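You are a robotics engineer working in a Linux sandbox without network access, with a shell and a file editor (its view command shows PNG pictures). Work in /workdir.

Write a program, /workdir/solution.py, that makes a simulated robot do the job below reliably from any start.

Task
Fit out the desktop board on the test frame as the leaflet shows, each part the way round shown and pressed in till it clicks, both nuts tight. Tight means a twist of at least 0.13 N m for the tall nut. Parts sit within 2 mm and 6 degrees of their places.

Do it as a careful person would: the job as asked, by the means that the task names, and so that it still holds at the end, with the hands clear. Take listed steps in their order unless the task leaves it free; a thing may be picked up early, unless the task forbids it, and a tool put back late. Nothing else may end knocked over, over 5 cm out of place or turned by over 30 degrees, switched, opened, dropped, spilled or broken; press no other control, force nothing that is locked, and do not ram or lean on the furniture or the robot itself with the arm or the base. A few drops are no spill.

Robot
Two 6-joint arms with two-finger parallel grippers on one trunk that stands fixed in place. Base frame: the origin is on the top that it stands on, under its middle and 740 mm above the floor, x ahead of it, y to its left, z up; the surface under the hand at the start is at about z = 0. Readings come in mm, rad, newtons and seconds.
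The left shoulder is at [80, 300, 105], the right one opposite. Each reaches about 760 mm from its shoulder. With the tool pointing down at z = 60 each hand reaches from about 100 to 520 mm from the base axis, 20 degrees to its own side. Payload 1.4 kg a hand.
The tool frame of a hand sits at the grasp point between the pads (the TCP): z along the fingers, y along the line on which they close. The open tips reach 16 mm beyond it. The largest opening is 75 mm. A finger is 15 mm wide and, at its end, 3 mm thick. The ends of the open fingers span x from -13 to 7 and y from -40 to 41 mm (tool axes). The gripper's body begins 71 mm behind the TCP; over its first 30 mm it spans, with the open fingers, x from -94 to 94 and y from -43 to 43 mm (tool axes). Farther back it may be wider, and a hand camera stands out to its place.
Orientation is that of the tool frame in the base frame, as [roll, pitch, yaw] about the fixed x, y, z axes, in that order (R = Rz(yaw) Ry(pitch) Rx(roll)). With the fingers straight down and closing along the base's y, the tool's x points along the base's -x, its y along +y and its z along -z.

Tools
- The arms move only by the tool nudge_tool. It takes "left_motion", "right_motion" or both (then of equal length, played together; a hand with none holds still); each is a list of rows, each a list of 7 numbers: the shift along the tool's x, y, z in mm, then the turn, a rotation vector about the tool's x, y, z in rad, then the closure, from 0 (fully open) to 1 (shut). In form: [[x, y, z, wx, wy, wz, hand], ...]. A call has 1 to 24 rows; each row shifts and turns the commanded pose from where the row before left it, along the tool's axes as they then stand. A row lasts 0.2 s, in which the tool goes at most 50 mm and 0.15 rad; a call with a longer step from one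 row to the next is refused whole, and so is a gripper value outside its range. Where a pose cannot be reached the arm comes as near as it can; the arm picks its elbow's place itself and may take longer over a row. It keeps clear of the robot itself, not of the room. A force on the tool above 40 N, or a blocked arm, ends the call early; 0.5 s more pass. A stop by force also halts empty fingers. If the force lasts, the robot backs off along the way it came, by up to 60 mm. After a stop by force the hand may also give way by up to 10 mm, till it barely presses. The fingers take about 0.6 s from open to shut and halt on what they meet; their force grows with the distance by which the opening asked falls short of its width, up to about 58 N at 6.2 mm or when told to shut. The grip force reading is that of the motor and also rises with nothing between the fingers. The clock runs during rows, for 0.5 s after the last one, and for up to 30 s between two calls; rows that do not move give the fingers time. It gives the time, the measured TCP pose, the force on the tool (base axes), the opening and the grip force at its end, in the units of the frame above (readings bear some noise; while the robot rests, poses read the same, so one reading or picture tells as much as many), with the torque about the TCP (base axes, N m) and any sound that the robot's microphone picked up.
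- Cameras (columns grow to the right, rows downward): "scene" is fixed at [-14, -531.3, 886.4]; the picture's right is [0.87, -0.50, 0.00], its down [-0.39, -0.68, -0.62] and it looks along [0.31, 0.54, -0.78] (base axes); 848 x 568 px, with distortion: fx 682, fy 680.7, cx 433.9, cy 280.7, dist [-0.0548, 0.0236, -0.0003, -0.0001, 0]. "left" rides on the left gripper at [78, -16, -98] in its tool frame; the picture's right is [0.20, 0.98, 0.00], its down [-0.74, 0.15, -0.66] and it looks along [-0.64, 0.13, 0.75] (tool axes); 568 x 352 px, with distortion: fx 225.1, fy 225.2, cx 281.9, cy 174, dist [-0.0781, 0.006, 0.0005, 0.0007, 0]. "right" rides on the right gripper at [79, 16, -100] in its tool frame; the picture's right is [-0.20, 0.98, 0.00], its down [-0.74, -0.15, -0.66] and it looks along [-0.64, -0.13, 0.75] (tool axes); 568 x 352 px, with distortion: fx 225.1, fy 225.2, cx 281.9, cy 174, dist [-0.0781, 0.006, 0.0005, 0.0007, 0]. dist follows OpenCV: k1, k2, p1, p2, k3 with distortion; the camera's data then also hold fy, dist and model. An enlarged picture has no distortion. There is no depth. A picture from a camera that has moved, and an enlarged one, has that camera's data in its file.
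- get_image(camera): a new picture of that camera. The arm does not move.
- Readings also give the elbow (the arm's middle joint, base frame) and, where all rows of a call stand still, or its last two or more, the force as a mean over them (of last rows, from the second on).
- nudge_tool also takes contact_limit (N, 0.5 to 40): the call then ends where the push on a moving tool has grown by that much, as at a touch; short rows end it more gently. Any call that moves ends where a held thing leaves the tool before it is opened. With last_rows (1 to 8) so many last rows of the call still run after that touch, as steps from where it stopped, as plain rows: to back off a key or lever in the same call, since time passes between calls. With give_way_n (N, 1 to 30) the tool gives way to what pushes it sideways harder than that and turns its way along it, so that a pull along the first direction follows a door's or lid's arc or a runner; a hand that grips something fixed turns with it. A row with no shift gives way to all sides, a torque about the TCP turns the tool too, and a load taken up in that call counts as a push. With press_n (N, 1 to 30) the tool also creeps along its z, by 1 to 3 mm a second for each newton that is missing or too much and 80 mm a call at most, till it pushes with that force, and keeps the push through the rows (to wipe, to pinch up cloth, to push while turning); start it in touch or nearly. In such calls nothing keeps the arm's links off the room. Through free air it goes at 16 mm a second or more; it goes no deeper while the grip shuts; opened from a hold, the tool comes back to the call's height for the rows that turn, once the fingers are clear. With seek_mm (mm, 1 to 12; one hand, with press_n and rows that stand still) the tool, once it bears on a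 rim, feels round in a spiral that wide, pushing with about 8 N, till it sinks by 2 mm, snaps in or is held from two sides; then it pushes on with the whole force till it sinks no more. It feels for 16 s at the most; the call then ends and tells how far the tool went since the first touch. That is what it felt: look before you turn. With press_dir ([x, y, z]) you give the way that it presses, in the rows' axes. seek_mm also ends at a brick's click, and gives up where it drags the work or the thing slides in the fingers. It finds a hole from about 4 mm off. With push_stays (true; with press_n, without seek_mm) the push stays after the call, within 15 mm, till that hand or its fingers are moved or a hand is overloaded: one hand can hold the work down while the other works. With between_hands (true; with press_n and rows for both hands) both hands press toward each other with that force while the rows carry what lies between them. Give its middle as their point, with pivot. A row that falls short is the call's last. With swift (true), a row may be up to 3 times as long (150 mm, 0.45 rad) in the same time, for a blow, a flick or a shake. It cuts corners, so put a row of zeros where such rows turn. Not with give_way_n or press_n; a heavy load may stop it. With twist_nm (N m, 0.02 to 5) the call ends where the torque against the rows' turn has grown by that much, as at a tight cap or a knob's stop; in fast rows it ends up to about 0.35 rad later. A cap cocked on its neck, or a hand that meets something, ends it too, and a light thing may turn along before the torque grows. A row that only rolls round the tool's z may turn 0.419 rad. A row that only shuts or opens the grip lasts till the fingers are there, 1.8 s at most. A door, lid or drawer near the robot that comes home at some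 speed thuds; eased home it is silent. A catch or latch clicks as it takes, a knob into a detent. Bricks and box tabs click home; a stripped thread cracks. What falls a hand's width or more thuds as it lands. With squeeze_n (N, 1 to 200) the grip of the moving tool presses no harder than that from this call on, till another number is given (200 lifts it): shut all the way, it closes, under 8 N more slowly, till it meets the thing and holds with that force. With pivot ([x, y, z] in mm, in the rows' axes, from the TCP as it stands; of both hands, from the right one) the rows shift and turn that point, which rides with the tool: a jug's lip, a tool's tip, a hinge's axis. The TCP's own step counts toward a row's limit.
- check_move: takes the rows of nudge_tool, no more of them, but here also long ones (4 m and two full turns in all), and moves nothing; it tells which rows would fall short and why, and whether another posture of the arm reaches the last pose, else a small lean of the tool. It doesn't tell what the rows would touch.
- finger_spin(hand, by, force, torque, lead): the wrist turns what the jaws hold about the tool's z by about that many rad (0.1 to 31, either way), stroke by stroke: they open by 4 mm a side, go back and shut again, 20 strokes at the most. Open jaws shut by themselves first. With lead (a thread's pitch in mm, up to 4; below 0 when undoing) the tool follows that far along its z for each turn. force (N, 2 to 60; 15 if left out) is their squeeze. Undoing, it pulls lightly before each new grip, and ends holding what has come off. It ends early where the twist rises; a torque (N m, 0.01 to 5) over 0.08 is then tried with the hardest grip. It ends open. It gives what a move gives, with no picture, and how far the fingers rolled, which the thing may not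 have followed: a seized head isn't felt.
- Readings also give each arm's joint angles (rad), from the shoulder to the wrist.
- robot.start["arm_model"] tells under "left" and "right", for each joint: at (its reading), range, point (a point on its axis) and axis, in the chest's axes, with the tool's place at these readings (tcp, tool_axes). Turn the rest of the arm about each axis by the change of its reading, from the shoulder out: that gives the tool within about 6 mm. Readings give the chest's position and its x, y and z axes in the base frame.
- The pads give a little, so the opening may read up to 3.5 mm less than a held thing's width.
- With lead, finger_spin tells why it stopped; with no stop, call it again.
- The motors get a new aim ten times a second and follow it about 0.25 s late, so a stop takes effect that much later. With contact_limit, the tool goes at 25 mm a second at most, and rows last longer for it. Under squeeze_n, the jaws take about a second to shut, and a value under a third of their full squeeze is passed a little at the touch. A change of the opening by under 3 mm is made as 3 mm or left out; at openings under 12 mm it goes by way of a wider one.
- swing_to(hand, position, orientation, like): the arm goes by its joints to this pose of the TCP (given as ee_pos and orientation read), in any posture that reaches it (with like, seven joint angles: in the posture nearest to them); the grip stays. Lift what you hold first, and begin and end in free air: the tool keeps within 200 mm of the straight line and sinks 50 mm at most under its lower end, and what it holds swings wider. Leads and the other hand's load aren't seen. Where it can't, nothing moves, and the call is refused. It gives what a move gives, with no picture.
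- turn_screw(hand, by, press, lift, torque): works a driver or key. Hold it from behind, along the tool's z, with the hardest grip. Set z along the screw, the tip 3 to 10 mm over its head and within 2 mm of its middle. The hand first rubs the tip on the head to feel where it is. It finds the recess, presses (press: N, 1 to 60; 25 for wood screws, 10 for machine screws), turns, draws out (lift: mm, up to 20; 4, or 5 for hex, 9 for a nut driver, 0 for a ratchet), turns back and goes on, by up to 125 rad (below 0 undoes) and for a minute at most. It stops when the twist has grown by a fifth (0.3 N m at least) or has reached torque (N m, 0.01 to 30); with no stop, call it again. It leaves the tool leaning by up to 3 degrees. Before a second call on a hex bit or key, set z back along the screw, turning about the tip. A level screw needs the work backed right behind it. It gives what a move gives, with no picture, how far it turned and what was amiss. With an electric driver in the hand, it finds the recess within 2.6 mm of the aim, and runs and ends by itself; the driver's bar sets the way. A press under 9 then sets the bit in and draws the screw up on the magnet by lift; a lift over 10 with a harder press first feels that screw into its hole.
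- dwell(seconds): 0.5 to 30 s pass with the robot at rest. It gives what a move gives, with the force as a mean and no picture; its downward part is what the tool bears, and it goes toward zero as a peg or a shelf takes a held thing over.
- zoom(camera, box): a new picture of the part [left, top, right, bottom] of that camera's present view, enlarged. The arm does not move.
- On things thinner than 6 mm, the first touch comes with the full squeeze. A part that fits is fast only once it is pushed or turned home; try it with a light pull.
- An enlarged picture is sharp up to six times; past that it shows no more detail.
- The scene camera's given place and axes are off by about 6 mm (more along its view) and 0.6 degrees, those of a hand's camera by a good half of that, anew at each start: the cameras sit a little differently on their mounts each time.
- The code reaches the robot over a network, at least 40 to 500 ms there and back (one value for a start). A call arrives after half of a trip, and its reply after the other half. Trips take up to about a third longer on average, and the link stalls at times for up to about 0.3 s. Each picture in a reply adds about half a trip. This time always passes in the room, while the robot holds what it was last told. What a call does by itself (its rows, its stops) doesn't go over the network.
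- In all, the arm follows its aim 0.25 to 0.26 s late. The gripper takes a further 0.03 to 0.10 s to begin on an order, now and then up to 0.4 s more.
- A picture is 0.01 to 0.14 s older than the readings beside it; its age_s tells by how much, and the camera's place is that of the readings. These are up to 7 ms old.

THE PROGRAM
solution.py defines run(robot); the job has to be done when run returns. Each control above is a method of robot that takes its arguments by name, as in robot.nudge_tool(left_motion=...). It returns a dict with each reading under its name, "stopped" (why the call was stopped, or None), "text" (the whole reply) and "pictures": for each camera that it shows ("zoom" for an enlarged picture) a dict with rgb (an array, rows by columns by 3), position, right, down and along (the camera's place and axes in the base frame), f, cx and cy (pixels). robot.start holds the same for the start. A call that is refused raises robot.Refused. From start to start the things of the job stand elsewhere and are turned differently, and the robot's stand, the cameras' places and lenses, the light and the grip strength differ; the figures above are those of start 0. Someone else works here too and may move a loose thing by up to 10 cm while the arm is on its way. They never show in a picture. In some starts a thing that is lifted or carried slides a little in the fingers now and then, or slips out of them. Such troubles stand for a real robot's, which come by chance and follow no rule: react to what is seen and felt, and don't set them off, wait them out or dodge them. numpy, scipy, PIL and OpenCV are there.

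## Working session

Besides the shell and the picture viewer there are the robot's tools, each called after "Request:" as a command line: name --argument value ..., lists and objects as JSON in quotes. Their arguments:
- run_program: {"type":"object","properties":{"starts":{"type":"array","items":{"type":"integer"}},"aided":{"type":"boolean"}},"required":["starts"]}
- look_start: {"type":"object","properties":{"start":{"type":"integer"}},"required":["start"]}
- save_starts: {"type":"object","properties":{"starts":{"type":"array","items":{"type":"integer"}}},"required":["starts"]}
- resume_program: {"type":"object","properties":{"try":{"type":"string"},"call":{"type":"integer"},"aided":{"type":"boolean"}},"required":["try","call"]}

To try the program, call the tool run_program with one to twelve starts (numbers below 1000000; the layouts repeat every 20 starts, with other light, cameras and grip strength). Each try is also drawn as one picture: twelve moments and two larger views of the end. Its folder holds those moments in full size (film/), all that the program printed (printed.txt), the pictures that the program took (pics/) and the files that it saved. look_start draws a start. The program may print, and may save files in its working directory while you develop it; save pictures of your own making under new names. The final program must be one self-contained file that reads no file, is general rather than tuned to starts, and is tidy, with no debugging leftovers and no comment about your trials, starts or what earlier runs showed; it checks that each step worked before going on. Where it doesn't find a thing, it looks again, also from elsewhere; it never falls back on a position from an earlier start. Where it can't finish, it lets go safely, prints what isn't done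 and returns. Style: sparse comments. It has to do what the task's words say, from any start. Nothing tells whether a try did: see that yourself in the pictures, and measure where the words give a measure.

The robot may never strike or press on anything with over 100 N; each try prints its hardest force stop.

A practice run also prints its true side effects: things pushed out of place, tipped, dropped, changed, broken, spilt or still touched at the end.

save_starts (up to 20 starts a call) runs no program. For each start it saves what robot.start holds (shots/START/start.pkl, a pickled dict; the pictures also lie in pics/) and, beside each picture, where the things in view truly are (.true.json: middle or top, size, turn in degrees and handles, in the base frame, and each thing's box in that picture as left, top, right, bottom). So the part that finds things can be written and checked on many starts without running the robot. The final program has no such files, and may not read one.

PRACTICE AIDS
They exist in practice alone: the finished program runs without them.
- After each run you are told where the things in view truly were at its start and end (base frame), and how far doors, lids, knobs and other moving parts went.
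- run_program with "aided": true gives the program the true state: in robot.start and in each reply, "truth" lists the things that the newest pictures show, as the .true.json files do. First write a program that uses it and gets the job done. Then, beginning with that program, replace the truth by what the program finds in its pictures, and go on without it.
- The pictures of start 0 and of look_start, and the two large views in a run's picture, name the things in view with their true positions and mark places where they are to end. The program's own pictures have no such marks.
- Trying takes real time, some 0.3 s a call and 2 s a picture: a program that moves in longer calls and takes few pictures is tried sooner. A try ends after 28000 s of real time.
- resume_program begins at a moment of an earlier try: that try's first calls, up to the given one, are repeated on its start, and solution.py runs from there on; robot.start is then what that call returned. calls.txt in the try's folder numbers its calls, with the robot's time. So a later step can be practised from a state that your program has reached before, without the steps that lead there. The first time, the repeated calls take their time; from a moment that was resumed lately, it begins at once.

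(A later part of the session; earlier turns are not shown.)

```bash
cd /workdir; cat src/f_arm.py src/g_rig.py
```

```text
# ---------------------------------------------------------------- arms

JOINT_LOW = np.array([-2.58, -1.535, 0.035, -1.535, 0.035, -2.059])
JOINT_HIGH = np.array([3.019, 2.059, 3.054, 1.535, 3.106, 2.059])
UPPER, FORE, BEND, WRIST, TCP = 264.0, np.hypot(60, 245), np.arctan2(60, 245), 74.0, np.array([44, 0, 166.35])
OPEN = 75.0
# Spreads of the arm's errors: joint offsets, base pose, camera mount, and the sag of four joints.
ERROR_SPREAD = np.r_[[0.025] * 5, 0.04, 20, 20, 4, 0.008, 0.012, 0.05, [0.5] * 3, [0.004] * 3, 8e-4, 12e-4, 4e-3, 5e-3]
SAG = np.array([10e-4, 18e-4, 7e-3, 12e-3])


def chain(side, q):
    """Shoulder, elbow, the two wrist joints and the tool's pose, in the base frame."""
    R = rz(side * q[..., 0])
    shoulder = np.array([60, -300 * side, 105]) + 20 * R[..., 0]
    elbow = shoulder + UPPER * (R @ ry(q[..., 1]))[..., 2]
    wrist = elbow + FORE * (R @ ry(q[..., 1] + q[..., 2] - BEND))[..., 2]
    R = R @ ry(q[..., 1] + q[..., 2] + q[..., 3])
    flange = wrist + WRIST * R[..., 2]
    R = R @ rx(side * (q[..., 4] - PI / 2)) @ rz(side * q[..., 5])
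    return shoulder, elbow, wrist, flange, pose(R, flange + R @ TCP)


def inverse(side, T):
    """The joint angles for tool poses in the base frame; NaN where they are too far."""
    R = T[..., :3, :3]
    w = T[..., :3, 3] - R @ TCP - [60, -300 * side, 105]
    yaw = np.arctan2(w[..., 1], w[..., 0])
    R = rz(-yaw) @ R
    pitch = np.arctan2(R[..., 0, 2], R[..., 2, 2]) % (2 * PI)
    R = ry(-pitch) @ R
    r, z = np.hypot(w[..., 0], w[..., 1]) - 20 - WRIST * np.sin(pitch), w[..., 2] - WRIST * np.cos(pitch)
    k = (r * r + z * z - UPPER ** 2 - FORE ** 2) / (2 * UPPER * FORE)
    bend = np.arccos(np.where(abs(k) < 1, k, np.nan))
    lift = np.arctan2(r, z) - np.arctan2(FORE * np.sin(bend), UPPER + FORE * np.cos(bend))
    return np.stack([side * yaw, lift, bend + BEND, pitch - lift - bend - BEND,
                     PI / 2 + side * np.arctan2(-R[..., 1, 2], R[..., 2, 2]),
                     side * np.arctan2(-R[..., 0, 1], R[..., 0, 0])], -1)


def gravity(q):
    """The weight's rough torque on joints two to five, in N m."""
    pitch, lean = q[..., 1] + q[..., 2] + q[..., 3], q[..., 4] - PI / 2
    wrist = (0.9 + 0.64 * np.cos(lean)) * np.sin(pitch)
    elbow = wrist + 4.8 * np.sin(q[..., 1] + q[..., 2] - BEND)
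    return np.stack([elbow + 7.9 * np.sin(q[..., 1]), elbow, wrist, 0.64 * np.sin(lean) * np.cos(pitch)], -1)


def strain(q):
    """How awkward postures are; infinite where they are out of range."""
    room = np.minimum(q - JOINT_LOW, JOINT_HIGH - q)
    room[..., 2] = np.minimum(room[..., 2], (q[..., 2] - BEND - 0.3) / 2)
    room[..., 4] -= 0.25
    cost = np.sum(np.maximum(0, 1 - room / 0.3) ** 2, -1)
    return np.where(np.all(room > 0.04, -1), cost, np.inf)


def camera_pose(picture):
    u, _, v = np.linalg.svd(np.column_stack([picture["right"], picture["down"], picture["along"]]))
    return pose(u @ v, picture["position"])


class Arm:
    """One arm: its readings, what its camera has taught about their errors, and a fix for the place it is at."""
    fix = HERE

    def __init__(self, name, start):
        self.name, self.side = name, 1 if name == "right" else -1
        self.take(start)
        self.lens = start["pictures"][name]
        self.mount = self.stated_mount = inv(self.reading) @ camera_pose(self.lens)
        self.rough_base = shift(-330, 0, TABLE_Z)
        self.errors, self.sightings = np.zeros(len(ERROR_SPREAD)), []
        self.gain = np.ones(3, np.float32)
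        self.closure = 0.0
        self.load = self.other = None

    def take(self, reply):
        self.reading = pose(Rotation.from_euler("xyz", reply[self.name + "_orientation"]).as_matrix(),
                            reply[self.name + "_ee_pos"])
        fine, coarse = inverse(self.side, self.reading), np.delete(np.array(reply[self.name + "_joint angles"], float), 2)
        self.q = fine if np.all(abs(fine - coarse) < 0.1) else coarse
        self.opening = max(float(reply[self.name + "_opening"]), 0.0)
        self.force = np.array(reply.get(self.name + "_mean force", reply[self.name + "_force"]), float)

    def droop(self, q):
        return self.errors[:6] + np.insert((SAG + self.errors[18:]) * gravity(q), [0, 4], 0, -1)

    @property
    def base(self):
        return self.fix @ self.rough_base @ step(self.errors[6:12])

    @property
    def eye(self):
        """The camera in the tool frame."""
        return self.mount @ step(self.errors[12:18])

    @property
    def tool(self):
        return self.tool_at(self.q)

    def tool_at(self, q):
        return self.base @ chain(self.side, q + self.droop(q))[-1]

    def joints(self, T):
        """The readings at which the tool truly stands at T."""
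        q = inverse(self.side, inv(self.base) @ T)
        return q - self.droop(q - self.droop(q))

    def balls(self, q):
        """Centres of balls that cover the links, from the elbow's side to the wrist."""
        shoulder, elbow, wrist, flange, _ = chain(self.side, q + self.droop(q))
        knee = elbow + rz(self.side * q[..., 0]) @ ry(q[..., 1] + q[..., 2]) @ [-60, 0, 30]
        motor = rz(self.side * q[..., 0]) @ ry(q[..., 1] + q[..., 2] + q[..., 3]) @ [-62, 0, 0]
        centres = [*np.linspace(shoulder, elbow, 7), *np.linspace(knee, wrist, 7), (wrist + flange + motor) / 2,
                   flange, flange + motor]
        return app(self.base, np.stack(centres, -2))

    def learn(self, C, covariance):
        """Refits the errors with one more measured camera pose."""
        self.sightings.append((self.q, C, np.linalg.inv(np.linalg.cholesky(covariance + np.diag(POSE_NOISE ** 2)))))
        Q, seen, white = map(np.array, zip(*self.sightings))

        def misfit(x):
            self.errors = x * ERROR_SPREAD
            D = inv(seen) @ self.tool_at(Q) @ self.eye
            miss = np.c_[D[:, :3, 3], Rotation.from_matrix(D[:, :3, :3]).as_rotvec()]
            miss = (white @ miss[..., None])[..., 0]
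            return np.r_[(miss / (1 + np.sum(miss ** 2, 1, keepdims=True) / 20) ** 0.25).ravel(), x]

        return misfit(least_squares(misfit, self.errors / ERROR_SPREAD, max_nfev=30).x)

    def doubt(self):
        """The covariance of the camera's present pose, in its own axes."""
        best, Q = self.errors, np.array([self.q] + [s[0] for s in self.sightings])
        back, slopes = inv(self.tool_at(Q) @ self.eye), []
        for change in np.diag(ERROR_SPREAD):
            self.errors = best + 1e-3 * change
            D = back @ self.tool_at(Q) @ self.eye
            slopes.append(np.c_[D[:, :3, 3], D[:, 2, 1], D[:, 0, 2], D[:, 1, 0]] / 1e-3)
        self.errors, J = best, np.stack(slopes, -1)
        H = np.eye(len(best)) + sum((s[2] @ j).T @ (s[2] @ j) for s, j in zip(self.sightings, J[1:]))
        return J[0] @ np.linalg.solve(H, J[0].T) + np.diag(POSE_NOISE ** 2)


class Posture:
    """The room that an arm takes at readings q; a load is a shape and its pose in the tool frame."""
    LINK = 42.0

    def __init__(self, arm, q, opening, load=None):
        self.tool, self.balls = arm.tool_at(q), arm.balls(q)
        self.hand = self.cloud = app(self.tool, hand_cloud(arm.side, opening))
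        self.shapes = [(hand_model(arm.side, round(opening)), self.tool)]
        if load:
            self.shapes.append((load[0], self.tool @ load[1]))
            self.cloud = np.vstack([self.hand, app(self.tool @ load[1], load[0].cloud(4))])

    def from_balls(self, balls):
        return float(np.min(np.linalg.norm(self.cloud[::3, None] - balls, axis=-1))) - self.LINK

    def room(self, scene, reach):
        return min(clearance(self.cloud, scene, reach), self.from_balls(self.balls[2:12]),
                   clearance(self.balls[8:], scene, reach + self.LINK) - self.LINK)

    def links_apart(self, other):
        links = np.min(np.linalg.norm(self.balls[:, None] - other.balls, axis=-1)) - 2 * self.LINK
        return min(links, self.from_balls(other.balls), other.from_balls(self.balls)) - 10

    def apart(self, other, reach):
        return min(self.links_apart(other), clearance(self.cloud, other.shapes, reach))


# ---------------------------------------------------------------- moving and looking

SAFE_Z, MARGIN = 50.0, 12.0


class Trouble(Exception):
    """A step did not work."""


def straight(A, B, stride):
    distance, turn = gap(A, B)
    n = int(max(distance / stride, turn / 0.12)) + 1
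    return [blend(A, B, (k + 1) / n) for k in range(n)]


def outlooks():
    """Ways from a target to the camera, and camera turns that show it clear of the fingers, ahead or to a side."""
    k = np.arange(150)
    height, around = 1 - 0.85 * k / len(k), 2.4 * k
    ways = np.c_[np.sqrt(1 - height ** 2) * np.cos(around), np.sqrt(1 - height ** 2) * np.sin(around), height]
    local = np.array([rz(roll) @ swing((aside, -0.42, 1), EZ) for aside in (0, -0.6, 0.6)
                      for roll in np.arange(14) * PI / 7])
    return np.repeat(ways, len(local), 0), np.concatenate([swing(EZ, -way) @ local for way in ways])


WAYS, OUTLOOKS = outlooks()


class Rig:
    """The robot's controls, with collision-checked moves."""

    def __init__(self, robot):
        self.robot, self.things, self.chance = robot, [], np.random.default_rng(0)
        self.left, self.right = self.arms = Arm("left", robot.start), Arm("right", robot.start)
        self.left.other, self.right.other = self.right, self.left
        self.current, self.mishaps = None, []

    def call(self, control, **arguments):
        try:
            reply = getattr(self.robot, control)(**arguments)
        except self.robot.Refused as refusal:
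            raise Trouble(f"{control} was refused: {refusal}") from refusal
        if "left_ee_pos" in reply:
            for arm in self.arms:
                arm.take(reply)
        for sound in re.findall("snap|click|pop", str(reply.get("heard"))):
            if self.current:
                self.current.clicked = sound != "pop"
        for arm in self.arms:
            gone = arm.name + "_motion" in arguments and "left the tool" in str(reply.get("stopped"))
            if arm.load and arm.closure == 1 and (gone or arm.opening < arm.load.grip.least / 2 - 2):
                part = self.release(arm)
                part.lost = not part.planted
                raise Trouble(f"the {part.name} has slipped out of the fingers")
        if "would meet" in reply.get("text", ""):
            raise Trouble("an arm is in the way")
        return reply

    @staticmethod
    def release(arm):
        part = arm.load
        part.T, part.holder, arm.load = part.T if part.planted else part.now, None, None
        return part

    def loose(self, *but):
        return [(t.shape, t.T) for t in self.things if t.T is not None and not (t.holder or t.lost or t in but)]

    def scene(self, *but):
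        return [(FIXTURES, HERE), (TABLE, HERE), (BACKDROP, HERE), (STAND, self.left.base)] + self.loose(*but)

    @staticmethod
    def posture(arm, q=None):
        return Posture(arm, arm.q if q is None else q, arm.opening, arm.load and (arm.load.shape, arm.load.in_hand))

    def play(self, arm, path, **options):
        """Moves through joint readings, one row each."""
        poses = [arm.reading, *chain(arm.side, np.array(path))[-1]]
        rows = [[*map(float, twist(inv(A) @ B)), arm.closure] for A, B in zip(poses, poses[1:])]
        for i in range(0, len(rows), 24):
            reply = self.call("nudge_tool", **{arm.name + "_motion": rows[i:i + 24]}, **options)
            if reply["stopped"]:
                if options:
                    break
                raise Trouble(f"the {arm.name} arm was {reply['stopped']}")
        return reply

    def follow(self, arm, poses, **options):
        path = arm.joints(np.array(poses))
        if not np.all((path > JOINT_LOW) & (path < JOINT_HIGH)):
            raise Trouble(f"the {arm.name} arm cannot go straight there")
        return self.play(arm, path, **options)

    def line(self, arm, T, stride=25.0, **options):
        return self.follow(arm, straight(arm.tool, T, stride), **options)

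    def descend(self, arm, T):
        """Comes down on T from above, so that the joints' friction leaves the same lag each time."""
        top = shift(0, 0, 8) @ T
        return self.follow(arm, [*straight(arm.tool, top, 6), top, *straight(top, T, 1.5)])

    def press(self, arm, force, rows, **options):
        """Creeps straight down till the hand pushes with a force; the push stays."""
        lower = chain(arm.side, arm.joints(shift(0, 0, -5) @ arm.tool))[-1]
        return self.call("nudge_tool", **{arm.name + "_motion": [[0, 0, 0, 0, 0, 0, arm.closure]] * rows}, press_n=force,
                         press_dir=unit(app(inv(arm.reading), lower[:3, 3])).tolist(), **options)

    def jaws(self, arm, opening, **options):
        arm.closure = float(np.clip(1 - opening / OPEN, 0, 1))
        return self.call("nudge_tool", **{arm.name + "_motion": [[0, 0, 0, 0, 0, 0, arm.closure]]}, **options)

    @staticmethod
    def divide(arm, corners, stride, turn):
        """Joint readings along a way through corners, in steps of at most stride mm and turn rad."""
        fine = np.vstack([np.linspace(a, b, 40) for a, b in zip(corners, corners[1:])])
        T = chain(arm.side, fine)[-1]
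        D = inv(T[:-1]) @ T[1:]
        steps = np.maximum(np.linalg.norm(D[:, :3, 3], axis=1) / stride,
                           Rotation.from_matrix(D[:, :3, :3]).magnitude() / turn)
        along = np.r_[0, np.cumsum(steps)]
        marks = np.linspace(0, along[-1], int(along[-1]) + 2)
        return np.array([np.interp(marks, along, q) for q in fine.T]).T

    def route(self, arm, goal):
        """Corners of a free way to the readings goal, which climbs steeply from low ends."""
        scene, other = self.scene(), self.posture(arm.other)

        def survey(q):
            posture = self.posture(arm, q)
            return np.array([min(posture.room(scene, MARGIN), posture.apart(other, MARGIN)), posture.cloud[:, 2].min()])

        def free(corners):
            path = self.divide(arm, corners, 10, 0.08)
            for k in sorted(range(1, len(path) - 1), key=lambda k: -(k & -k)):
                least = np.minimum(ends[0] + k * slope, ends[1] + (len(path) - 1 - k) * slope)
                if np.any(survey(path[k]) < np.minimum(least, [MARGIN - 2, SAFE_Z])):
                    return False
            return True

        def raised(q, by):
            lifted = arm.joints(shift(0, 0, by) @ arm.tool_at(q))
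            return lifted if np.isfinite(strain(lifted)) else q - [0, by / 400, 0, 0, 0, 0]

        ends, slope = [survey(q) - [1.5, 6] for q in (arm.q, goal)], np.array([1.0, 3.5])
        middle = (arm.q + goal) / 2
        vias = [[]] + [via for by in (40, 80, 140) for via in (
            [raised(middle, by)], [raised(goal, by)], [raised(arm.q, by)], [raised(arm.q, by), raised(goal, by)])]
        for k in range(150):
            detour = middle + self.chance.normal(0, 0.2 + k / 300, 6) - [0, 0.2, 0, 0, 0, 0]
            vias.append([raised(arm.q, 50), detour, raised(goal, 50)] if k % 3 else [detour])
        for via in vias:
            if all(np.isfinite(strain(q)) for q in via) and free([arm.q, *via, goal]):
                return [arm.q, *via, goal]
        return None

    def travel(self, arm, goal, corners=None):
        corners = corners or np.all(np.isfinite(goal)) and self.route(arm, goal)
        if not corners:
            raise Trouble(f"no free way for the {arm.name} arm")
        arm.fix = HERE
        self.play(arm, self.divide(arm, corners, 45, 0.14)[1:])
        if gap(arm.tool, arm.tool_at(goal))[0] > 20:
            raise Trouble(f"the {arm.name} arm fell short")

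    def park(self, arm):
        """Takes an arm out of the other one's way."""
        goal = np.array([-0.45, 0.05, 1.25, 1.45, PI / 2, 0])
        if np.max(abs(goal - arm.q)[:3]) > 0.15:
            self.travel(arm, goal)

    def visit(self, arm, points, distances, cost, but=(), later=None):
        """Takes the camera to the best viewpoint with a free way, also clear of the other arm's later readings."""
        shunned, others = [], [self.posture(arm.other, q) for q in (later, None)]
        for _ in range(6):
            goal = self.viewpoint(arm, points, distances, lambda ways, q: cost(ways, q) + sum(
                3 * np.exp(-np.sum((q - other) ** 2, 1) / 1.5) for other in shunned), but, others)
            if corners := self.route(arm, goal):
                return self.travel(arm, goal, corners)
            shunned.append(goal)
        raise Trouble(f"the {arm.name} camera finds no way to look")

    def viewpoint(self, arm, points, distances, cost, but, others):
        """Readings from which the camera sees the points, by least cost(directions to the camera, readings)."""
        centre = (points.min(0) + points.max(0)) / 2
        C = np.concatenate([pose(OUTLOOKS, centre + d * WAYS) for d in distances])
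        q, ways = arm.joints(C @ inv(arm.eye)), np.tile(WAYS, (len(distances), 1))
        total = strain(q) + cost(ways, q) + 0.15 * np.max(abs(q - arm.q), 1) + 2 * np.sum(ways * C[:, :3, 2], 1) + 2
        total += np.repeat(0.25 * np.arange(len(distances)), len(OUTLOOKS))
        scene, other, best = self.scene(), others[0], (np.inf, None)
        cover, unseen = self.loose(*but) + [(FIXTURES, HERE)] + other.shapes[:1], {}
        order = np.argsort(np.nan_to_num(total, nan=np.inf, posinf=np.inf))[:min(np.isfinite(total).sum(), 4000)]
        for k in order[self.roughly_free(arm, q[order], other)][:700]:
            if total[k] >= best[0]:
                break
            place = tuple(C[k, :3, 3])
            if place not in unseen:
                unseen[place] = 3 * self.hidden(C[k], points, cover, other.balls)
            if total[k] + unseen[place] < best[0]:
                posture = self.posture(arm, q[k])
                if (posture.cloud[:, 2].min() > 25 and posture.room(scene, 18) >= 18
                        and all(posture.apart(other, 18) >= 18 for other in others)):
                    best = total[k] + unseen[place], k
        if best[1] is None:
            raise Trouble(f"the {arm.name} camera finds no place to look from")
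        return q[best[1]]

    @staticmethod
    def roughly_free(arm, q, other):
        """A quick test of many postures against the bench and the other arm."""
        tools, cloud = arm.tool_at(q), hand_cloud(arm.side, arm.opening)
        corners = cloud[np.unique(np.argmax(cloud @ Rotation.random(60, 0).apply(EZ).T, 0))]
        corners = corners @ np.swapaxes(tools[:, :3, :3], 1, 2) + tools[:, None, :3, 3]
        free, hand, links = corners[..., 2].min(1) > 25, cKDTree(other.cloud), cKDTree(other.balls)
        for P, size in (corners, 0), (arm.balls(q)[:, 6:], Posture.LINK + 5):
            for tree, least in (hand, size + 23), (links, size + Posture.LINK + 23):
                free &= tree.query(P, distance_upper_bound=least)[0].min(1) >= least
        return free

    @staticmethod
    def hidden(C, points, cover, balls):
        """The share of the points that a camera at C cannot see."""
        camera, P = Camera(C, 225.0), app(inv(C), points)
        behind = camera.cast(camera.pixels(P), cover)[0] < P[:, 2] - 2
        B = app(inv(C), balls)
        t = np.clip(P @ B.T / np.sum(P * P, 1, keepdims=True), 0, 1)
        return np.mean(behind | (np.linalg.norm(t[..., None] * P[:, None] - B, axis=-1).min(1) < Posture.LINK))

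    def snap(self, arm, box=None, stand=None):
        """A picture from the arm's camera, of the box if given."""
        if box is None:
            picture = self.call("get_image", camera=arm.name)["pictures"][arm.name]
        else:
            picture = self.call("zoom", camera=arm.name, box=[int(round(b)) for b in box])["pictures"]["zoom"]
        view = View(picture, arm.tool @ arm.eye, arm.gain)
        view.arm, view.stand = arm, stand or view.stand
        view.own = [(hand_model(arm.side, round(2 * arm.opening) / 2, True), inv(arm.eye))]
        view.others = [(hand_model(arm.other.side, round(arm.other.opening)), arm.other.tool)]
        return view

    def shoot(self, arm, points, spare=8.0, stand=None):
        """A picture enlarged on the points, with spare mm around them."""
        lens, P = arm.lens, app(inv(arm.tool @ arm.eye), points)
        P[:, 2] = np.maximum(P[:, 2], 0.6 * np.hypot(P[:, 0], P[:, 1]))
        K = np.array([[lens["f"], 0, lens["cx"]], [0, lens["f"], lens["cy"]], [0, 0, 1]])
        size = np.array(lens["rgb"].shape[1::-1], float)
        uv = cv2.projectPoints(P, np.zeros(3), np.zeros(3), K, np.array(lens["dist"], float))[0][:, 0]
        pad = spare * lens["f"] / P[:, 2].mean()
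        low, high = np.clip(uv.min(0) - pad, 0, size), np.clip(uv.max(0) + pad, 0, size)
        half = size / 2 * np.clip(np.max((high - low) / size), 1 / 6, 0.95)
        centre = np.clip((low + high) / 2, half, size - half)
        return self.snap(arm, [*(centre - half), *(centre + half)], stand)
```

```bash
cd /workdir; cat src/h_survey.py src/i_plan.py
```

```text
# ---------------------------------------------------------------- calibration and survey

# Targets on an arm's own side: x, y, distance, the way to the camera, and the wrist's roll.
BOARD_LOOKS = ((0, 10, 250, (-0.3, 0.3, 1), -1.3), (0, 0, 220, (-0.9, 0.2, 1), -0.2), (0, 10, 230, (0, 0.9, 1), 1.3))
AREA_LOOKS = ((-140, 80, 270, (0, 0, 1), 0.8), (30, 220, 260, (0, 0, 1), 0.8), (20, 390, 260, (0, 0, 1), 0.8),
              (-130, 410, 250, (0, 0.2, 1), 1.2), (-130, 240, 250, (0.1, 0, 1), -1.2), (-20, 300, 280, (0, 0, 1), -1.2))


class Surveyor(Rig):
    """Learns the arms' errors from pictures of the fingers and the board."""

    def look_down(self, arm, x, y, distance, way, roll):
        way, target = unit(np.array(way) * [1, -arm.side, 1]), np.array([[x, -arm.side * y, 10]])
        self.visit(arm, target, [distance, distance - 45],
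                   lambda ways, q: 8 * (1 - ways @ way) + 0.5 * abs(q[:, 5] - roll))
        return target

    def fit_mount(self, arm):
        """Finds the camera's true place on the hand from the fingers' outlines."""
        spread, views, found = np.array([4, 4, 7, 0.006, 0.006, 0.006]), [], []
        for opening in 30, OPEN:
            self.jaws(arm, opening)
            views.append(self.snap(arm, [154, 110, 414, 271]))
        behind = (TABLE, pose(rx(PI), (0, 0, 200)))
        for depth in -1.3, 0, 1.3:
            x = np.array([0, 0, depth, 0, 0, 0])
            for blur in stages(4, 0.2):
                for view in views:
                    view.C = arm.stated_mount @ step(spread * x)
                edges = [Edges(view, [(view.own[0][0], HERE), behind], 4) for view in views]
                edges = [e.search(2.5 * blur * e.scale) for e in edges]
                x = solve(edges, lambda x: [inv(arm.stated_mount @ step(spread * x))] * len(edges), x, [blur] * 4)[0]
            mount = arm.stated_mount @ step(spread * x)
            found.append((share([e.match(inv(mount)) for e in edges]), depth, mount))
        quality, _, mount = max(found)
        if quality > 0.6:
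            arm.mount = mount
        return quality > 0.6

    def register(self, arm, view):
        """Fits a view to the fixtures and lets the arm learn from it."""
        start, doubt, found = view.C, arm.doubt(), []
        edges = Edges(view, [(FIXTURES, HERE)] + self.loose() + view.hidden_by())
        slid = edges.slide(22 * edges.scale)[::-1] * [1, -1] / view.f
        for turn in (0, 0), slid, (0.04, 0), (-0.04, 0), (0, 0.04), (0, -0.04):
            blur = float(np.sqrt(np.trace(doubt[:3, :3]) + 250 ** 2 * np.trace(doubt[3:, 3:])))
            view.C = start @ pose(rmat([*turn, 0]))
            found.append((*fit_camera(view, 3 * np.linalg.cholesky(doubt), min(0.7 * blur, 8), self.loose()), view.C))
            if found[-1][0] > 0.66:
                break
            doubt = doubt + np.diag(np.repeat([3, 0.01], 3) ** 2)
        quality, covariance, C = max(found, key=lambda f: f[0])
        if quality > 0.56:
            arm.learn(C, covariance)
        view.C = view.rough = C if quality > 0.56 else start
        return quality > 0.56

    def meet_board(self, arm):
        """The first sight of the board, and of the arm's own fingers."""
        for way in (-0.25, 0.1, 1), (-0.2, 0.4, 1), (-0.6, 0.3, 1), (-0.3, -0.1, 1), (0, 0.7, 1):
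            self.look_down(arm, 0, 0, 380, way, 0)
            view = self.snap(arm)
            green = view.rgb[greenness(view.rgb) > 0.1]
            if len(green) > 2000:
                arm.gain *= np.float32(np.array(MAT) / np.median(green, 0))
            if arm.mount is arm.stated_mount and not self.fit_mount(arm):
                continue
            view = self.snap(arm)
            mat = find_mat(view)
            arm.rough_base = inv(mat) @ arm.rough_base
            view.C = arm.tool @ arm.eye
            if norm(mat[:3, 3]) < 45 and self.register(arm, view):
                return
        raise Trouble("the board is not to be seen")

    def survey(self, arm, looks):
        views = []
        for look in looks:
            with suppress(Trouble):
                views.append(self.shoot(arm, self.look_down(arm, *look), 125))
                self.register(arm, views[-1])
        return views

    def calibrate(self):
        views = []
        self.park(self.right)
        for arm in self.arms:
            self.meet_board(arm)
            if not arm.other.sightings:
                arm.other.rough_base = arm.base
            views += self.survey(arm, BOARD_LOOKS + AREA_LOOKS)
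            self.park(arm)
        return views


# ---------------------------------------------------------------- planning grips

STANDOFF, LIFT, HANDOVER = 28.0, 30.0, 1.6


@lru_cache(maxsize=None)
def clears_part(arm, part, grip, slack):
    """Whether a hand that opens by slack touches the part with its pads only."""
    hand = hand_model(arm.side, round(grip.width + 1), slack=slack)
    return hand.distance(app(inv(grip.G), part.shape.cloud(2.5)), 1) > 0.1


@lru_cache(maxsize=None)
def middle_grips(arm, part):
    """A sample of the grips in which a hand may hold a part between two handovers, with their costs."""
    grips = (part.grips[k] for k in np.random.default_rng(2).permutation(len(part.grips)))
    return [(grip.cost, grip) for grip in itertools.islice((g for g in grips if clears_part(arm, part, g, 12.0)), 150)]


def hands_apart(arm, grip, other):
    """The room between two hands on one part."""
    M, rooms = inv(grip.G) @ other.G, []
    for side, a, b, T in (arm.side, grip, other, M), (-arm.side, other, grip, inv(M)):
        hand = hand_model(side, round(a.width), slack=12.0)
        rooms.append(hand.distance(app(T, hand_cloud(-side, b.width)), 8))
        if rooms[-1] < 1.5:
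            break
    return min(rooms)


class Planner(Surveyor):
    """Chooses grips: one to pick a part up, one to fit it, and handovers between them."""

    def access(self, arm, part, T, grip, scene):
        """The cost of a grip on a part at T, and how wide to open for it."""
        tool = T @ grip.G
        q = arm.joints(np.array([tool, tool @ shift(0, 0, -STANDOFF), shift(0, 0, LIFT) @ tool]))
        cost, best = grip.cost + np.mean(strain(q)), (np.inf, None)
        cost += sum(2 * np.exp(-np.sum((gap(tool, T) / np.array([20, 0.5])) ** 2)) for T in self.mishaps)
        if np.isfinite(cost) and Posture(arm, q[0], grip.width).room(scene, 2) > 0:
            for slack, extra in (16.0, 0), (10.0, 0.15), (6.0, 0.5):
                opening = min(grip.width + slack, OPEN)
                if cost + extra < best[0] and clears_part(arm, part, grip.plain, slack):
                    room = Posture(arm, q[0], opening).room(scene, 4)
                    if room > 0:
                        best = min(best, (cost + extra + 0.9 / (room + 0.5) - 0.2, opening))
        return best

    def options(self, arm, part, T, grips, fitting, most):
        """Costs of the grips that an arm can have on a part at T, the cheapest first."""
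        if not grips:
            return []
        scene, tools = self.scene(part), T @ np.array([grip.G for grip in grips])
        lean = np.arccos(np.clip(-tools[:, 2, 2], -1, 1))
        penalty = np.where(lean < part.lean, 4 * lean ** 2, np.inf) if fitting else lean ** 2
        rough = np.nan_to_num(penalty + strain(arm.joints(tools)) + [grip.cost for grip in grips], nan=np.inf,
                              posinf=np.inf)
        found = []
        for k in np.argsort(rough):
            if len(found) == most or rough[k] == np.inf:
                break
            cost = self.access(arm, part, T, grips[k], scene)[0]
            if cost < np.inf:
                found.append((cost + penalty[k], grips[k]))
        return sorted(found, key=lambda option: option[0])

    def meeting(self, arm, part, grip, other):
        """The part's pose in which it can pass from the arm's grip to the other arm's, or None."""
        chance = np.random.default_rng(1)
        T = arm.base @ pose(Rotation.random(6000, chance).as_matrix(),
                            chance.uniform([140, -110, 130], [300, 110, 260], (6000, 3))) @ shift(-part.shape.centre)
        back = shift(0, 0, -STANDOFF - 10)
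        q = [hand.joints(T @ g.G @ move) for move in (HERE, back) for hand, g in ((arm, grip), (arm.other, other))]
        cost = sum(map(strain, q)) / 2 + 0.1 * sum(np.sum((j[:, 4:] - [PI / 2, 0]) ** 2, 1) for j in q[:2])
        cost = np.nan_to_num(cost + (T[:, 2, 3] - 100) / 400, nan=np.inf, posinf=np.inf)
        scene = self.scene(part)
        for k in np.argsort(cost)[:60]:
            if cost[k] < np.inf:
                a, b = Posture(arm, q[0][k], grip.width), Posture(arm.other, q[1][k], other.width + 16)
                if (min(a.cloud[:, 2].min(), b.cloud[:, 2].min()) > 45 and a.links_apart(b) > 5
                        and min(a.room(scene, 25), b.room(scene, 25)) >= 25):
                    return T[k]
        return None

    def relay(self, part, hands, layers, bound):
        """The cheapest way through layers of (cost, grip), one for each hand in turn; handovers are tested lazily."""
        grips = [[grip for _, grip in layer] for layer in layers]
        costs = [np.array([cost for cost, _ in layer]) for layer in layers]
        axes = [np.array([grip.G[:3, 2] for grip in layer]) for layer in grips]
        steps, tested = [np.where(a @ b.T < 0.55, HANDOVER, np.inf) for a, b in zip(axes, axes[1:])], set()
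        for _ in range(4000):
            totals = [costs[0]]
            for cost, matrix in zip(costs[1:], steps):
                totals.append(np.min(totals[-1][:, None] + matrix, 0) + cost)
            way = [totals[-1].argmin()]
            if totals[-1][way[0]] >= bound:
                break
            for total, matrix in zip(totals[-2::-1], steps[::-1]):
                way.insert(0, np.argmin(total + matrix[:, way[0]]))
            tests = [(stage, k, way[k], way[k + 1]) for stage in (0, 1) for k in range(len(steps))]
            stage, k, i, j = test = next((test for test in tests if test not in tested), (None,) * 4)
            if stage is None:
                return totals[-1].min(), [(hand, layer[i]) for hand, layer, i in zip(hands, grips, way)]
            tested.add(test)
            if stage == 0:
                room = hands_apart(hands[k], grips[k][i], grips[k + 1][j])
                steps[k][i, j] += 2 / room - 0.25 if room >= 1.5 else np.inf
            elif self.meeting(hands[k], part, grips[k][i], grips[k + 1][j]) is None:
                steps[k][i, j] = np.inf
        return np.inf, None

    def plan(self, part):
        """The cheapest chain of (arm, grip) from where the part is to its seat, or None."""
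        ends, starts, plans = {}, {}, [(np.inf, None)]
        for arm in self.arms:
            fitting = [grip for grip in part.grips if grip.fits]
            found = self.options(arm, part, part.above(part.drop), fitting, True, 72 // part.turns)
            ends[arm] = [(cost, grip.moved(S @ grip.G)) for cost, grip in found for S in part.twins]
            if part.holder is None:
                starts[arm] = self.options(arm, part, part.T, part.grips, False, 100)
                costs = {grip: cost - grip.cost for cost, grip in ends[arm]}
                direct = [(cost + costs[grip], grip)
                          for cost, grip in self.options(arm, part, part.T, list(costs), False, 40)]
            else:
                starts[arm] = [(0.0, part.grip)] * (part.holder is arm)
                direct = [(cost - 1, part.grip) for cost, _ in self.endings(part)] * (part.holder is arm)
            plans += [(cost, [(arm, grip)]) for cost, grip in direct]
        best = min(plans, key=lambda plan: plan[0])
        for count, arm in itertools.product((1, 2, 3), self.arms):
            hands = [arm, arm.other] * 2
            if starts[arm] and ends[hands[count]] and count * HANDOVER + 0.3 < best[0]:
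                layers = [starts[arm], *(middle_grips(hand, part) for hand in hands[1:count]), ends[hands[count]]]
                best = min(best, self.relay(part, hands, layers, best[0] - 0.3), key=lambda plan: plan[0])
        self.cost = best[0]
        return best[1]

    def endings(self, part):
        """The ways to seat a part as it is held: their costs, and its grip as seen from the seat."""
        grips = [part.grip.moved(S @ part.grip.G) for S in part.twins if part.grip.fits]
        return self.options(part.holder, part, part.above(part.drop), grips, True, 24)

    def lodgings(self, arm, part, grip):
        """Poses in which a hand can lay a part down on a free place of the mat, the handiest first."""
        R = rz(np.arange(12) * PI / 6)[:, None, None] @ np.array(part.rests)[:, None] @ part.twins[:, :3, :3]
        R = R.reshape(-1, 3, 3)
        R = R[np.argsort(R[:, 2] @ grip.G[:3, 2], kind="stable")[:48]]
        P = (part.outline(HERE) - part.shape.centre) @ np.swapaxes(R, 1, 2)
        places = plane((-130, -350), (111, 351), 20, MAT_Z).reshape(-1, 1, 3)
        T = pose(R, places - R @ part.shape.centre - P[..., 2].min(1)[:, None] * EZ).reshape(-1, 4, 4)
        others = np.vstack([app(pose_, shape.cloud(6)) for shape, pose_ in self.loose(part) + [(HOLDERS, HERE)]])
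        room = cKDTree(others[:, :2]).query((places[:, None] + P)[..., :2], distance_upper_bound=25)[0].min(-1).ravel()
        tools = T @ grip.G
        cost = (strain(arm.joints(tools)) + 2 * tools[:, 2, 2] - np.minimum(room, 25) / 10
                + np.hypot(T[:, 0, 3] + 20, abs(T[:, 1, 3]) - 230) / 150)
        cost = np.where((room > 7) & (abs(T[:, 1, 3]) > 140) & np.isfinite(cost), cost, np.inf)
        scene = self.scene(part)
        return (T[k] for k in np.argsort(cost)[:150]
                if cost[k] < np.inf and self.access(arm, part, T[k], grip, scene)[1])
```

```bash
cd /workdir; cat src/j_handle.py src/k_fit.py
```

```text
# ---------------------------------------------------------------- handling parts

def widen(spread, move, turn):
    return np.linalg.cholesky(spread @ spread.T + np.diag(np.repeat([move, turn], 3) ** 2))


def settled(part, T):
    """A lying part's pose, moved to where it touches the bench if it nearly does."""
    room = clearance(app(T, part.shape.cloud(2.5)), [(FIXTURES, HERE), (TABLE, HERE)], 5)
    return shift(0, 0, -room) @ T if abs(room) < 4 and ground(*T[:2, 3]) < 0 else T


def slides(part):
    """Poses that a held part may have after sliding between the pads."""
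    pads = part.holder.tool @ shift(0, 0, 10)
    return [pads @ pose(ry(turn), move) @ inv(pads) @ part.now
            for turn in (0, 0.2, -0.2, 0.5, -0.5) for move in (0 * EZ, 6 * EZ, -5 * EZ, 6 * EX, -6 * EX)][1:]


class Handler(Planner):
    """Picks parts up, passes them between the hands and lays them down, by sight."""

    def around(self, part):
        return [(TABLE, HERE)] + self.loose(part)

    def nearer_arm(self, p):
        return self.left if app(inv(self.left.base), p)[1] > 0 else self.right

    def aim(self, arm, part, points, cost):
        """Takes the arm's camera to where it sees the points well."""
        near = max(140.0, 1.3 * norm(np.ptp(points, axis=0)))
        self.visit(arm, points, near + np.array([0, 50, 110, 190]), cost, [part])

    def inspect(self, part):
        """Fits a part that is not held to two close pictures from different sides."""
        arm = self.nearer_arm(part.T[:3, 3])
        self.park(arm.other)
        views, points, first = [], part.outline(), np.zeros(3)
        for _ in range(2):
            self.aim(arm, part, points, lambda ways, q: 6 * (ways[:, 2] - 0.8) ** 2 + 3 * (ways @ first - 0.45) ** 2)
            views.append(self.shoot(arm, points, 18))
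            first = unit(views[-1].C[:3, 3] - points.mean(0))
        return max((try_pose(part.shape, part.T @ pose(rz(roll)), views, self.around(part), blur, 0.3)
                    for roll in part.rolls for blur in (2.5, 5)), key=lambda fit: fit.quality)

    def sight(self, part, arms, points, spares, blur, anchor=True):
        """Fits a part and the cameras to new pictures, and corrects the arms' places by that."""
        holder, views = part.holder, []
        for arm in arms:
            views += [self.shoot(arm, P, spare, arm) for P, spare in zip(points, spares)]
        for view in views:
            view.doubt = np.diag(np.repeat([0.4 + 0.6 * blur, 0.002 + 0.003 * blur], 3))

        def fit_from(T, spread, blur):
            return Fit(part.shape, T, spread, views, self.around(part), blur, anchor, holder, 0.2)

        fits = [fit_from(part.now @ pose(rz(roll)), part.spread, blur) for roll in (part.rolls if holder else [0])]
        fit = max(fits, key=lambda fit: fit.edges + 0.03 * (fit is fits[0]))
        if holder and fit.edges < 0.6:
            other = max((fit_from(T, widen(part.spread, 2, 0.06), 2.5) for T in slides(part)), key=lambda f: f.edges)
            fit = other if other.edges > fit.edges + 0.06 else fit
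        fit.good = fit.edges > 0.45 and fit.colours > 0.25
        if fit.good:
            for arm, move in {view.arm: C @ inv(view.rough) for view, C in zip(views, fit.cameras)}.items():
                arm.fix = rigid(move @ arm.fix)
            part.T, part.spread = rigid(fit.T), widen(fit.spread, 0.1, 0.003)
            if holder:
                part.in_hand = inv(holder.tool) @ part.T
                part.grip = part.grip.moved(inv(part.in_hand))
        return fit

    def close_on(self, arm, part, grip):
        """Takes an open hand from its standoff to the grip, by sight, and shuts it: gently, then hard."""
        for back in 12, 0:
            if not self.sight(part, [arm] + [part.holder] * bool(part.holder), [part.outline()], [10],
                              2.5 if back else 1, part.holder is None).good:
                raise Trouble(f"the {part.name} is not where it was")
            self.line(arm, part.T @ grip.G @ shift(0, 0, -back), 4 if back else 2)
        for squeeze in 9, 200:
            if self.jaws(arm, 0, squeeze_n=squeeze)["stopped"] or arm.opening > grip.width + 3.5:
                raise Trouble(f"the fingers do not shut on the {part.name}")
        if arm.opening < grip.least - 4:
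            raise Trouble(f"the {part.name} is not between the fingers")

    def take_up(self, arm, part, grip):
        if part.holder:
            part.holder.load = None
        pads = inv(arm.tool) @ part.T @ grip.G
        pads = turned(pads, swing(pads[:3, 1], EY), app(pads, 8 * EZ))
        pads[1, 3] = 0
        arm.load, part.holder, part.in_hand, part.grip = part, arm, pads @ inv(grip.G), grip
        part.spread = widen(part.spread, 1.0, 0.04)

    def check_hold(self, part):
        """Measures how a part sits in the hand, with the other hand's camera too if need be."""
        arm = part.holder
        if self.sight(part, [arm], [part.outline()], [10], 2, False).good:
            return
        own = unit((arm.tool @ arm.eye)[:3, 3] - part.now[:3, 3])
        self.aim(arm.other, part, part.outline(), lambda ways, q: 3 * (ways @ own) ** 2)
        if not self.sight(part, self.arms, [part.outline()], [25], 3, False).good:
            if arm.opening > 1:
                self.lay_down(part)
            else:
                self.release(arm)
            part.lost = True
            raise Trouble(f"the {part.name} is not seen in the hand")

    def grasp(self, part, arm, grip):
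        opening = self.access(arm, part, part.T, grip, self.scene(part))[1]
        self.park(arm.other)
        self.jaws(arm, opening)
        self.mishaps.append(part.T @ grip.G)
        self.travel(arm, arm.joints(part.T @ grip.G @ shift(0, 0, -STANDOFF)))
        self.close_on(arm, part, grip)
        self.take_up(arm, part, grip)

    def pick(self, part, arm, grip):
        self.grasp(part, arm, grip)
        self.line(arm, shift(0, 0, LIFT) @ arm.tool, 6)
        self.check_hold(part)
        self.mishaps.pop()

    def hand_over(self, part, grip):
        giver, taker = part.holder, part.holder.other
        T = self.meeting(giver, part, part.grip, grip)
        if T is None:
            raise Trouble(f"the hands find no place to pass the {part.name}")
        self.park(taker)
        self.travel(giver, giver.joints(T @ part.grip.G))
        part.T = part.now
        self.jaws(taker, min(grip.width + 12, OPEN))
        self.travel(taker, taker.joints(part.T @ grip.G @ shift(0, 0, -STANDOFF - 10)))
        self.close_on(taker, part, grip)
        self.take_up(taker, part, grip)
        self.jaws(giver, min(giver.opening + 14, OPEN))
        self.line(giver, giver.tool @ shift(0, 0, -STANDOFF - 10), 10)
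        self.check_hold(part)

    def let_go(self, part):
        arm = part.holder
        opening = self.access(arm, part, shift(0, 0, 1) @ part.now, part.grip, self.scene(part))[1]
        self.release(arm)
        self.jaws(arm, opening or min(part.grip.width + 7, OPEN))
        self.line(arm, arm.tool @ shift(0, 0, -STANDOFF), 8)

    def lay_down(self, part):
        """Puts a held part on the mat, if possible where a way to its seat starts."""
        arm, T = part.holder, None
        places = list(itertools.islice(self.lodgings(arm, part, part.grip), 5))
        if not places:
            raise Trouble(f"there is no place to lay the {part.name}")
        for part.T in places:
            part.holder = None
            T, part.holder = T if T is not None or self.plan(part) is None else part.T, arm
        T = places[0] if T is None else T
        self.park(arm.other)
        self.travel(arm, arm.joints(shift(0, 0, LIFT) @ T @ part.grip.G))
        self.line(arm, shift(0, 0, 1.5) @ T @ part.grip.G, 3)
        self.let_go(part)


# ---------------------------------------------------------------- fitting parts

PITCH, STROKE, TIGHT = 0.7, 0.143, 0.25


class Fitter(Handler):
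    """Brings held parts into their sockets, presses them home and tightens the nuts."""
    eyes = ()

    @staticmethod
    def foot(part):
        """Points around the part's foot, from its socket's rim up to where it hovers."""
        P = part.shape.cloud(part.shape.radius / 3)
        P = P[P[:, 2] < 9] * [1, 1, 0]
        return np.vstack([app(part.above(height), P) for height in (part.entry, part.entry + 10)])

    def watch(self, part, blur=1.2):
        """Measures a part at its socket."""
        part.spread = widen(part.spread, 0.3 * blur, 0.008 * blur)
        points = [np.vstack([part.outline(), self.foot(part)]), self.foot(part)]
        if not any(self.sight(part, self.eyes, points, [30, 5], b).good for b in (blur, 4)):
            raise Trouble(f"the {part.name} is not seen at its socket")
        return part.offset()

    def second_eye(self, arm, part):
        """Brings the other hand's camera to where it sees the socket from another side."""
        own, self.eyes = unit((arm.tool @ arm.eye)[:3, 3] - part.seat[:3, 3]), [arm]
        with suppress(Trouble):
            self.aim(arm.other, part, self.foot(part),
                     lambda ways, q: 3 * (ways @ own) ** 2 + 3 * (ways[:, 2] - 0.45) ** 2)
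            self.eyes = self.arms

    def hover(self, part):
        """Carries the part over its socket."""
        arm, grip = part.holder, self.endings(part)[0][1]
        part.grip, part.in_hand = grip, inv(grip.G)
        part.spread = widen(np.zeros((6, 6)), 0.8, 0.025)
        self.park(arm.other)
        self.travel(arm, arm.joints(part.above(part.entry + 24) @ grip.G))
        self.check_hold(part)
        self.line(arm, part.above(part.entry + 7) @ part.grip.G, 3)
        part.spread = widen(part.spread, 0.8, 0.02)
        self.second_eye(arm, part)

    def steer(self, part, height):
        """Lines a held part up with its socket, at a height over its seat."""
        arm = part.holder
        for k in range(8):
            aside, above, lean = self.watch(part, 1.2 if k else 2.5)
            if aside < 0.55 + 0.1 * k and lean < 0.02 + 0.003 * k and abs(above - height) < 2.5:
                return
            T = part.above(height) @ part.grip.G
            if k and aside < 2.5:
                T[:2, 3] -= 0.45 * (part.seat - part.T)[:2, 3]
            self.descend(arm, T)
        raise Trouble(f"the {part.name} does not line up with its socket")

    def insert(self, part):
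        arm = part.holder
        for _ in range(4):
            self.steer(part, part.entry + 3)
            if part.drop:
                self.line(arm, shift(0, 0, part.drop - part.offset()[1]) @ arm.tool, 1)
            else:
                self.press(arm, 6, 6 + int(part.entry / 2))
            aside, above, _ = self.watch(part, 2.5)
            if part.entered() or part.drop and aside < 1 and above < part.entry + 0.6:
                return
            self.line(arm, shift(0, 0, max(part.entry + 6 - above, 4)) @ arm.tool, 2)
        raise Trouble(f"the {part.name} does not enter its socket")

    def push(self, part, arm, most):
        """Presses ever harder till the part clicks, and takes the push off again."""
        clicks = self.clicks
        for force in 14, 22, 30:
            if force <= most and self.clicks == clicks:
                self.press(arm, force, 8)
        for _ in range(int(most - 30)):
            if self.clicks > clicks or norm(arm.force) > 37:
                break
            self.line(arm, shift(0, 0, -1.5) @ arm.tool, 0.6)
        part.clicked |= self.clicks > clicks
        self.press(arm, 1, 6)

    def regrip(self, part, grips):
        """Takes hold of a part that stands in its socket, and sets it upright."""
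        options = [(cost, arm, grip) for arm in self.arms
                   for cost, grip in self.options(arm, part, part.T, grips, True, 4)]
        if not options:
            raise Trouble(f"no hand can take hold of the {part.name}")
        _, arm, grip = min(options, key=lambda option: option[0])
        self.grasp(part, arm, grip)
        self.mishaps.pop()
        self.second_eye(arm, part)
        if self.watch(part)[2] > 0.03:
            self.line(arm, turned(arm.tool, swing(part.T[:3, 2], EZ), part.T[:3, 3]), 1)
        return arm

    def fingertips(self, part, spot):
        """The arm and the pose for pressing on a spot with shut fingers."""
        leans = [rx(a) @ ry(b) for a, b in itertools.product(np.arange(-4, 5) * 0.13, repeat=2)]
        R = (np.array(leans)[:, None] @ rz(np.arange(12) * PI / 6) @ ry(PI)).reshape(-1, 3, 3)
        T = pose(R, spot) @ shift(-0.7, 0, -TIP)
        q = np.array([arm.joints(T) for arm in self.arms])
        cost = np.nan_to_num(8 * (1 - R[:, 2, 2] ** 2) + strain(q) + 0.1 * abs(q[..., 5]), nan=np.inf, posinf=np.inf)
        for k in np.argsort(cost, None)[:200]:
            i, j = divmod(k, len(T))
            if cost[i, j] < np.inf and Posture(self.arms[i], q[i, j], 0).room(self.scene(part), 3) > 2:
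                return self.arms[i], T[j]
        raise Trouble(f"no fingertip can press the {part.name}")

    def poke(self, part, most):
        """Presses on the middle of a part's top."""
        spot = part.shape.high[2] * EZ
        arm, T = self.fingertips(part, app(part.T, spot))
        self.park(arm.other)
        self.jaws(arm, 0)
        self.travel(arm, arm.joints(shift(0, 0, 20) @ T))
        self.eyes = [arm]
        for height in 8, 1:
            self.watch(part, 2)
            self.line(arm, pose(T[:3, :3], app(part.T, spot) + height * EZ) @ shift(-0.7, 0, -TIP), 2)
        self.push(part, arm, most)
        self.line(arm, shift(0, 0, 30) @ arm.tool, 6)
        self.second_eye(arm, part)

    def sweep(self, part):
        """An arm, and the tool's poses in a nut's frame for the longest clockwise stroke it can make."""
        G = pose(rz(-STROKE * np.arange(44)) @ ry(PI), 33 * EZ) @ shift(1, 0, -TIP)
        scene, costs = self.scene(part), []
        for arm in self.arms:
            costs.append([strain(q) if np.isfinite(strain(q)) and Posture(arm, q, 28).room(scene, 2) > 1 else np.inf
                          for q in arm.joints(part.seat @ G)])
        for length in 25, 19, 13, 8:
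            strokes = (np.arange(len(G))[:, None] + np.arange(length)) % len(G)
            total = np.array(costs)[:, strokes].sum(-1)
            i, k = np.unravel_index(total.argmin(), total.shape)
            if total[i, k] < np.inf:
                return self.arms[i], G[strokes[k]]
        raise Trouble("no hand can turn the nut")

    def tighten(self, part):
        """Runs a nut down stroke by stroke, till it twice withstands a firm twist."""
        arm, G = self.sweep(part)
        self.park(arm.other)
        self.jaws(arm, 28)
        self.travel(arm, arm.joints(shift(0, 0, STANDOFF) @ part.above(part.offset()[1]) @ G[0]))
        self.eyes, stops = [arm], 0
        self.line(arm, part.above(self.watch(part, 2.5)[1] + 10) @ G[0], 4)
        for _ in range(700 // len(G)):
            height = self.watch(part, 1.5)[1]
            if stops == 2 or not part.entered():
                break
            self.line(arm, part.above(height) @ G[0], 2)
            self.jaws(arm, 0, squeeze_n=200 if height < 1.1 else 15)
            if not 13 < arm.opening < 20:
                raise Trouble("the nut is not between the fingers")
            poses = [part.above(height - 0.3 - PITCH * STROKE * k / (2 * PI)) @ T for k, T in enumerate(G)]
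            stopped = "torque" in str(self.follow(arm, poses[1:], twist_nm=TIGHT)["stopped"])
            reached = int(np.argmin([gap(arm.tool, T)[1] for T in poses]))
            stops = stops + 1 if stopped and height < 1.1 and (not stops or reached * STROKE < 1.2) else int(stopped and stops > 0)
            self.jaws(arm, 28)
            self.follow(arm, [shift(0, 0, min(1 + k, 4)) @ T for k, T in enumerate(poses[reached::-1][:24])])
        self.line(arm, shift(0, 0, STANDOFF) @ arm.tool, 6)
        if stops < 2 or height > 1.1:
            raise Trouble("the nut does not come tight")
```

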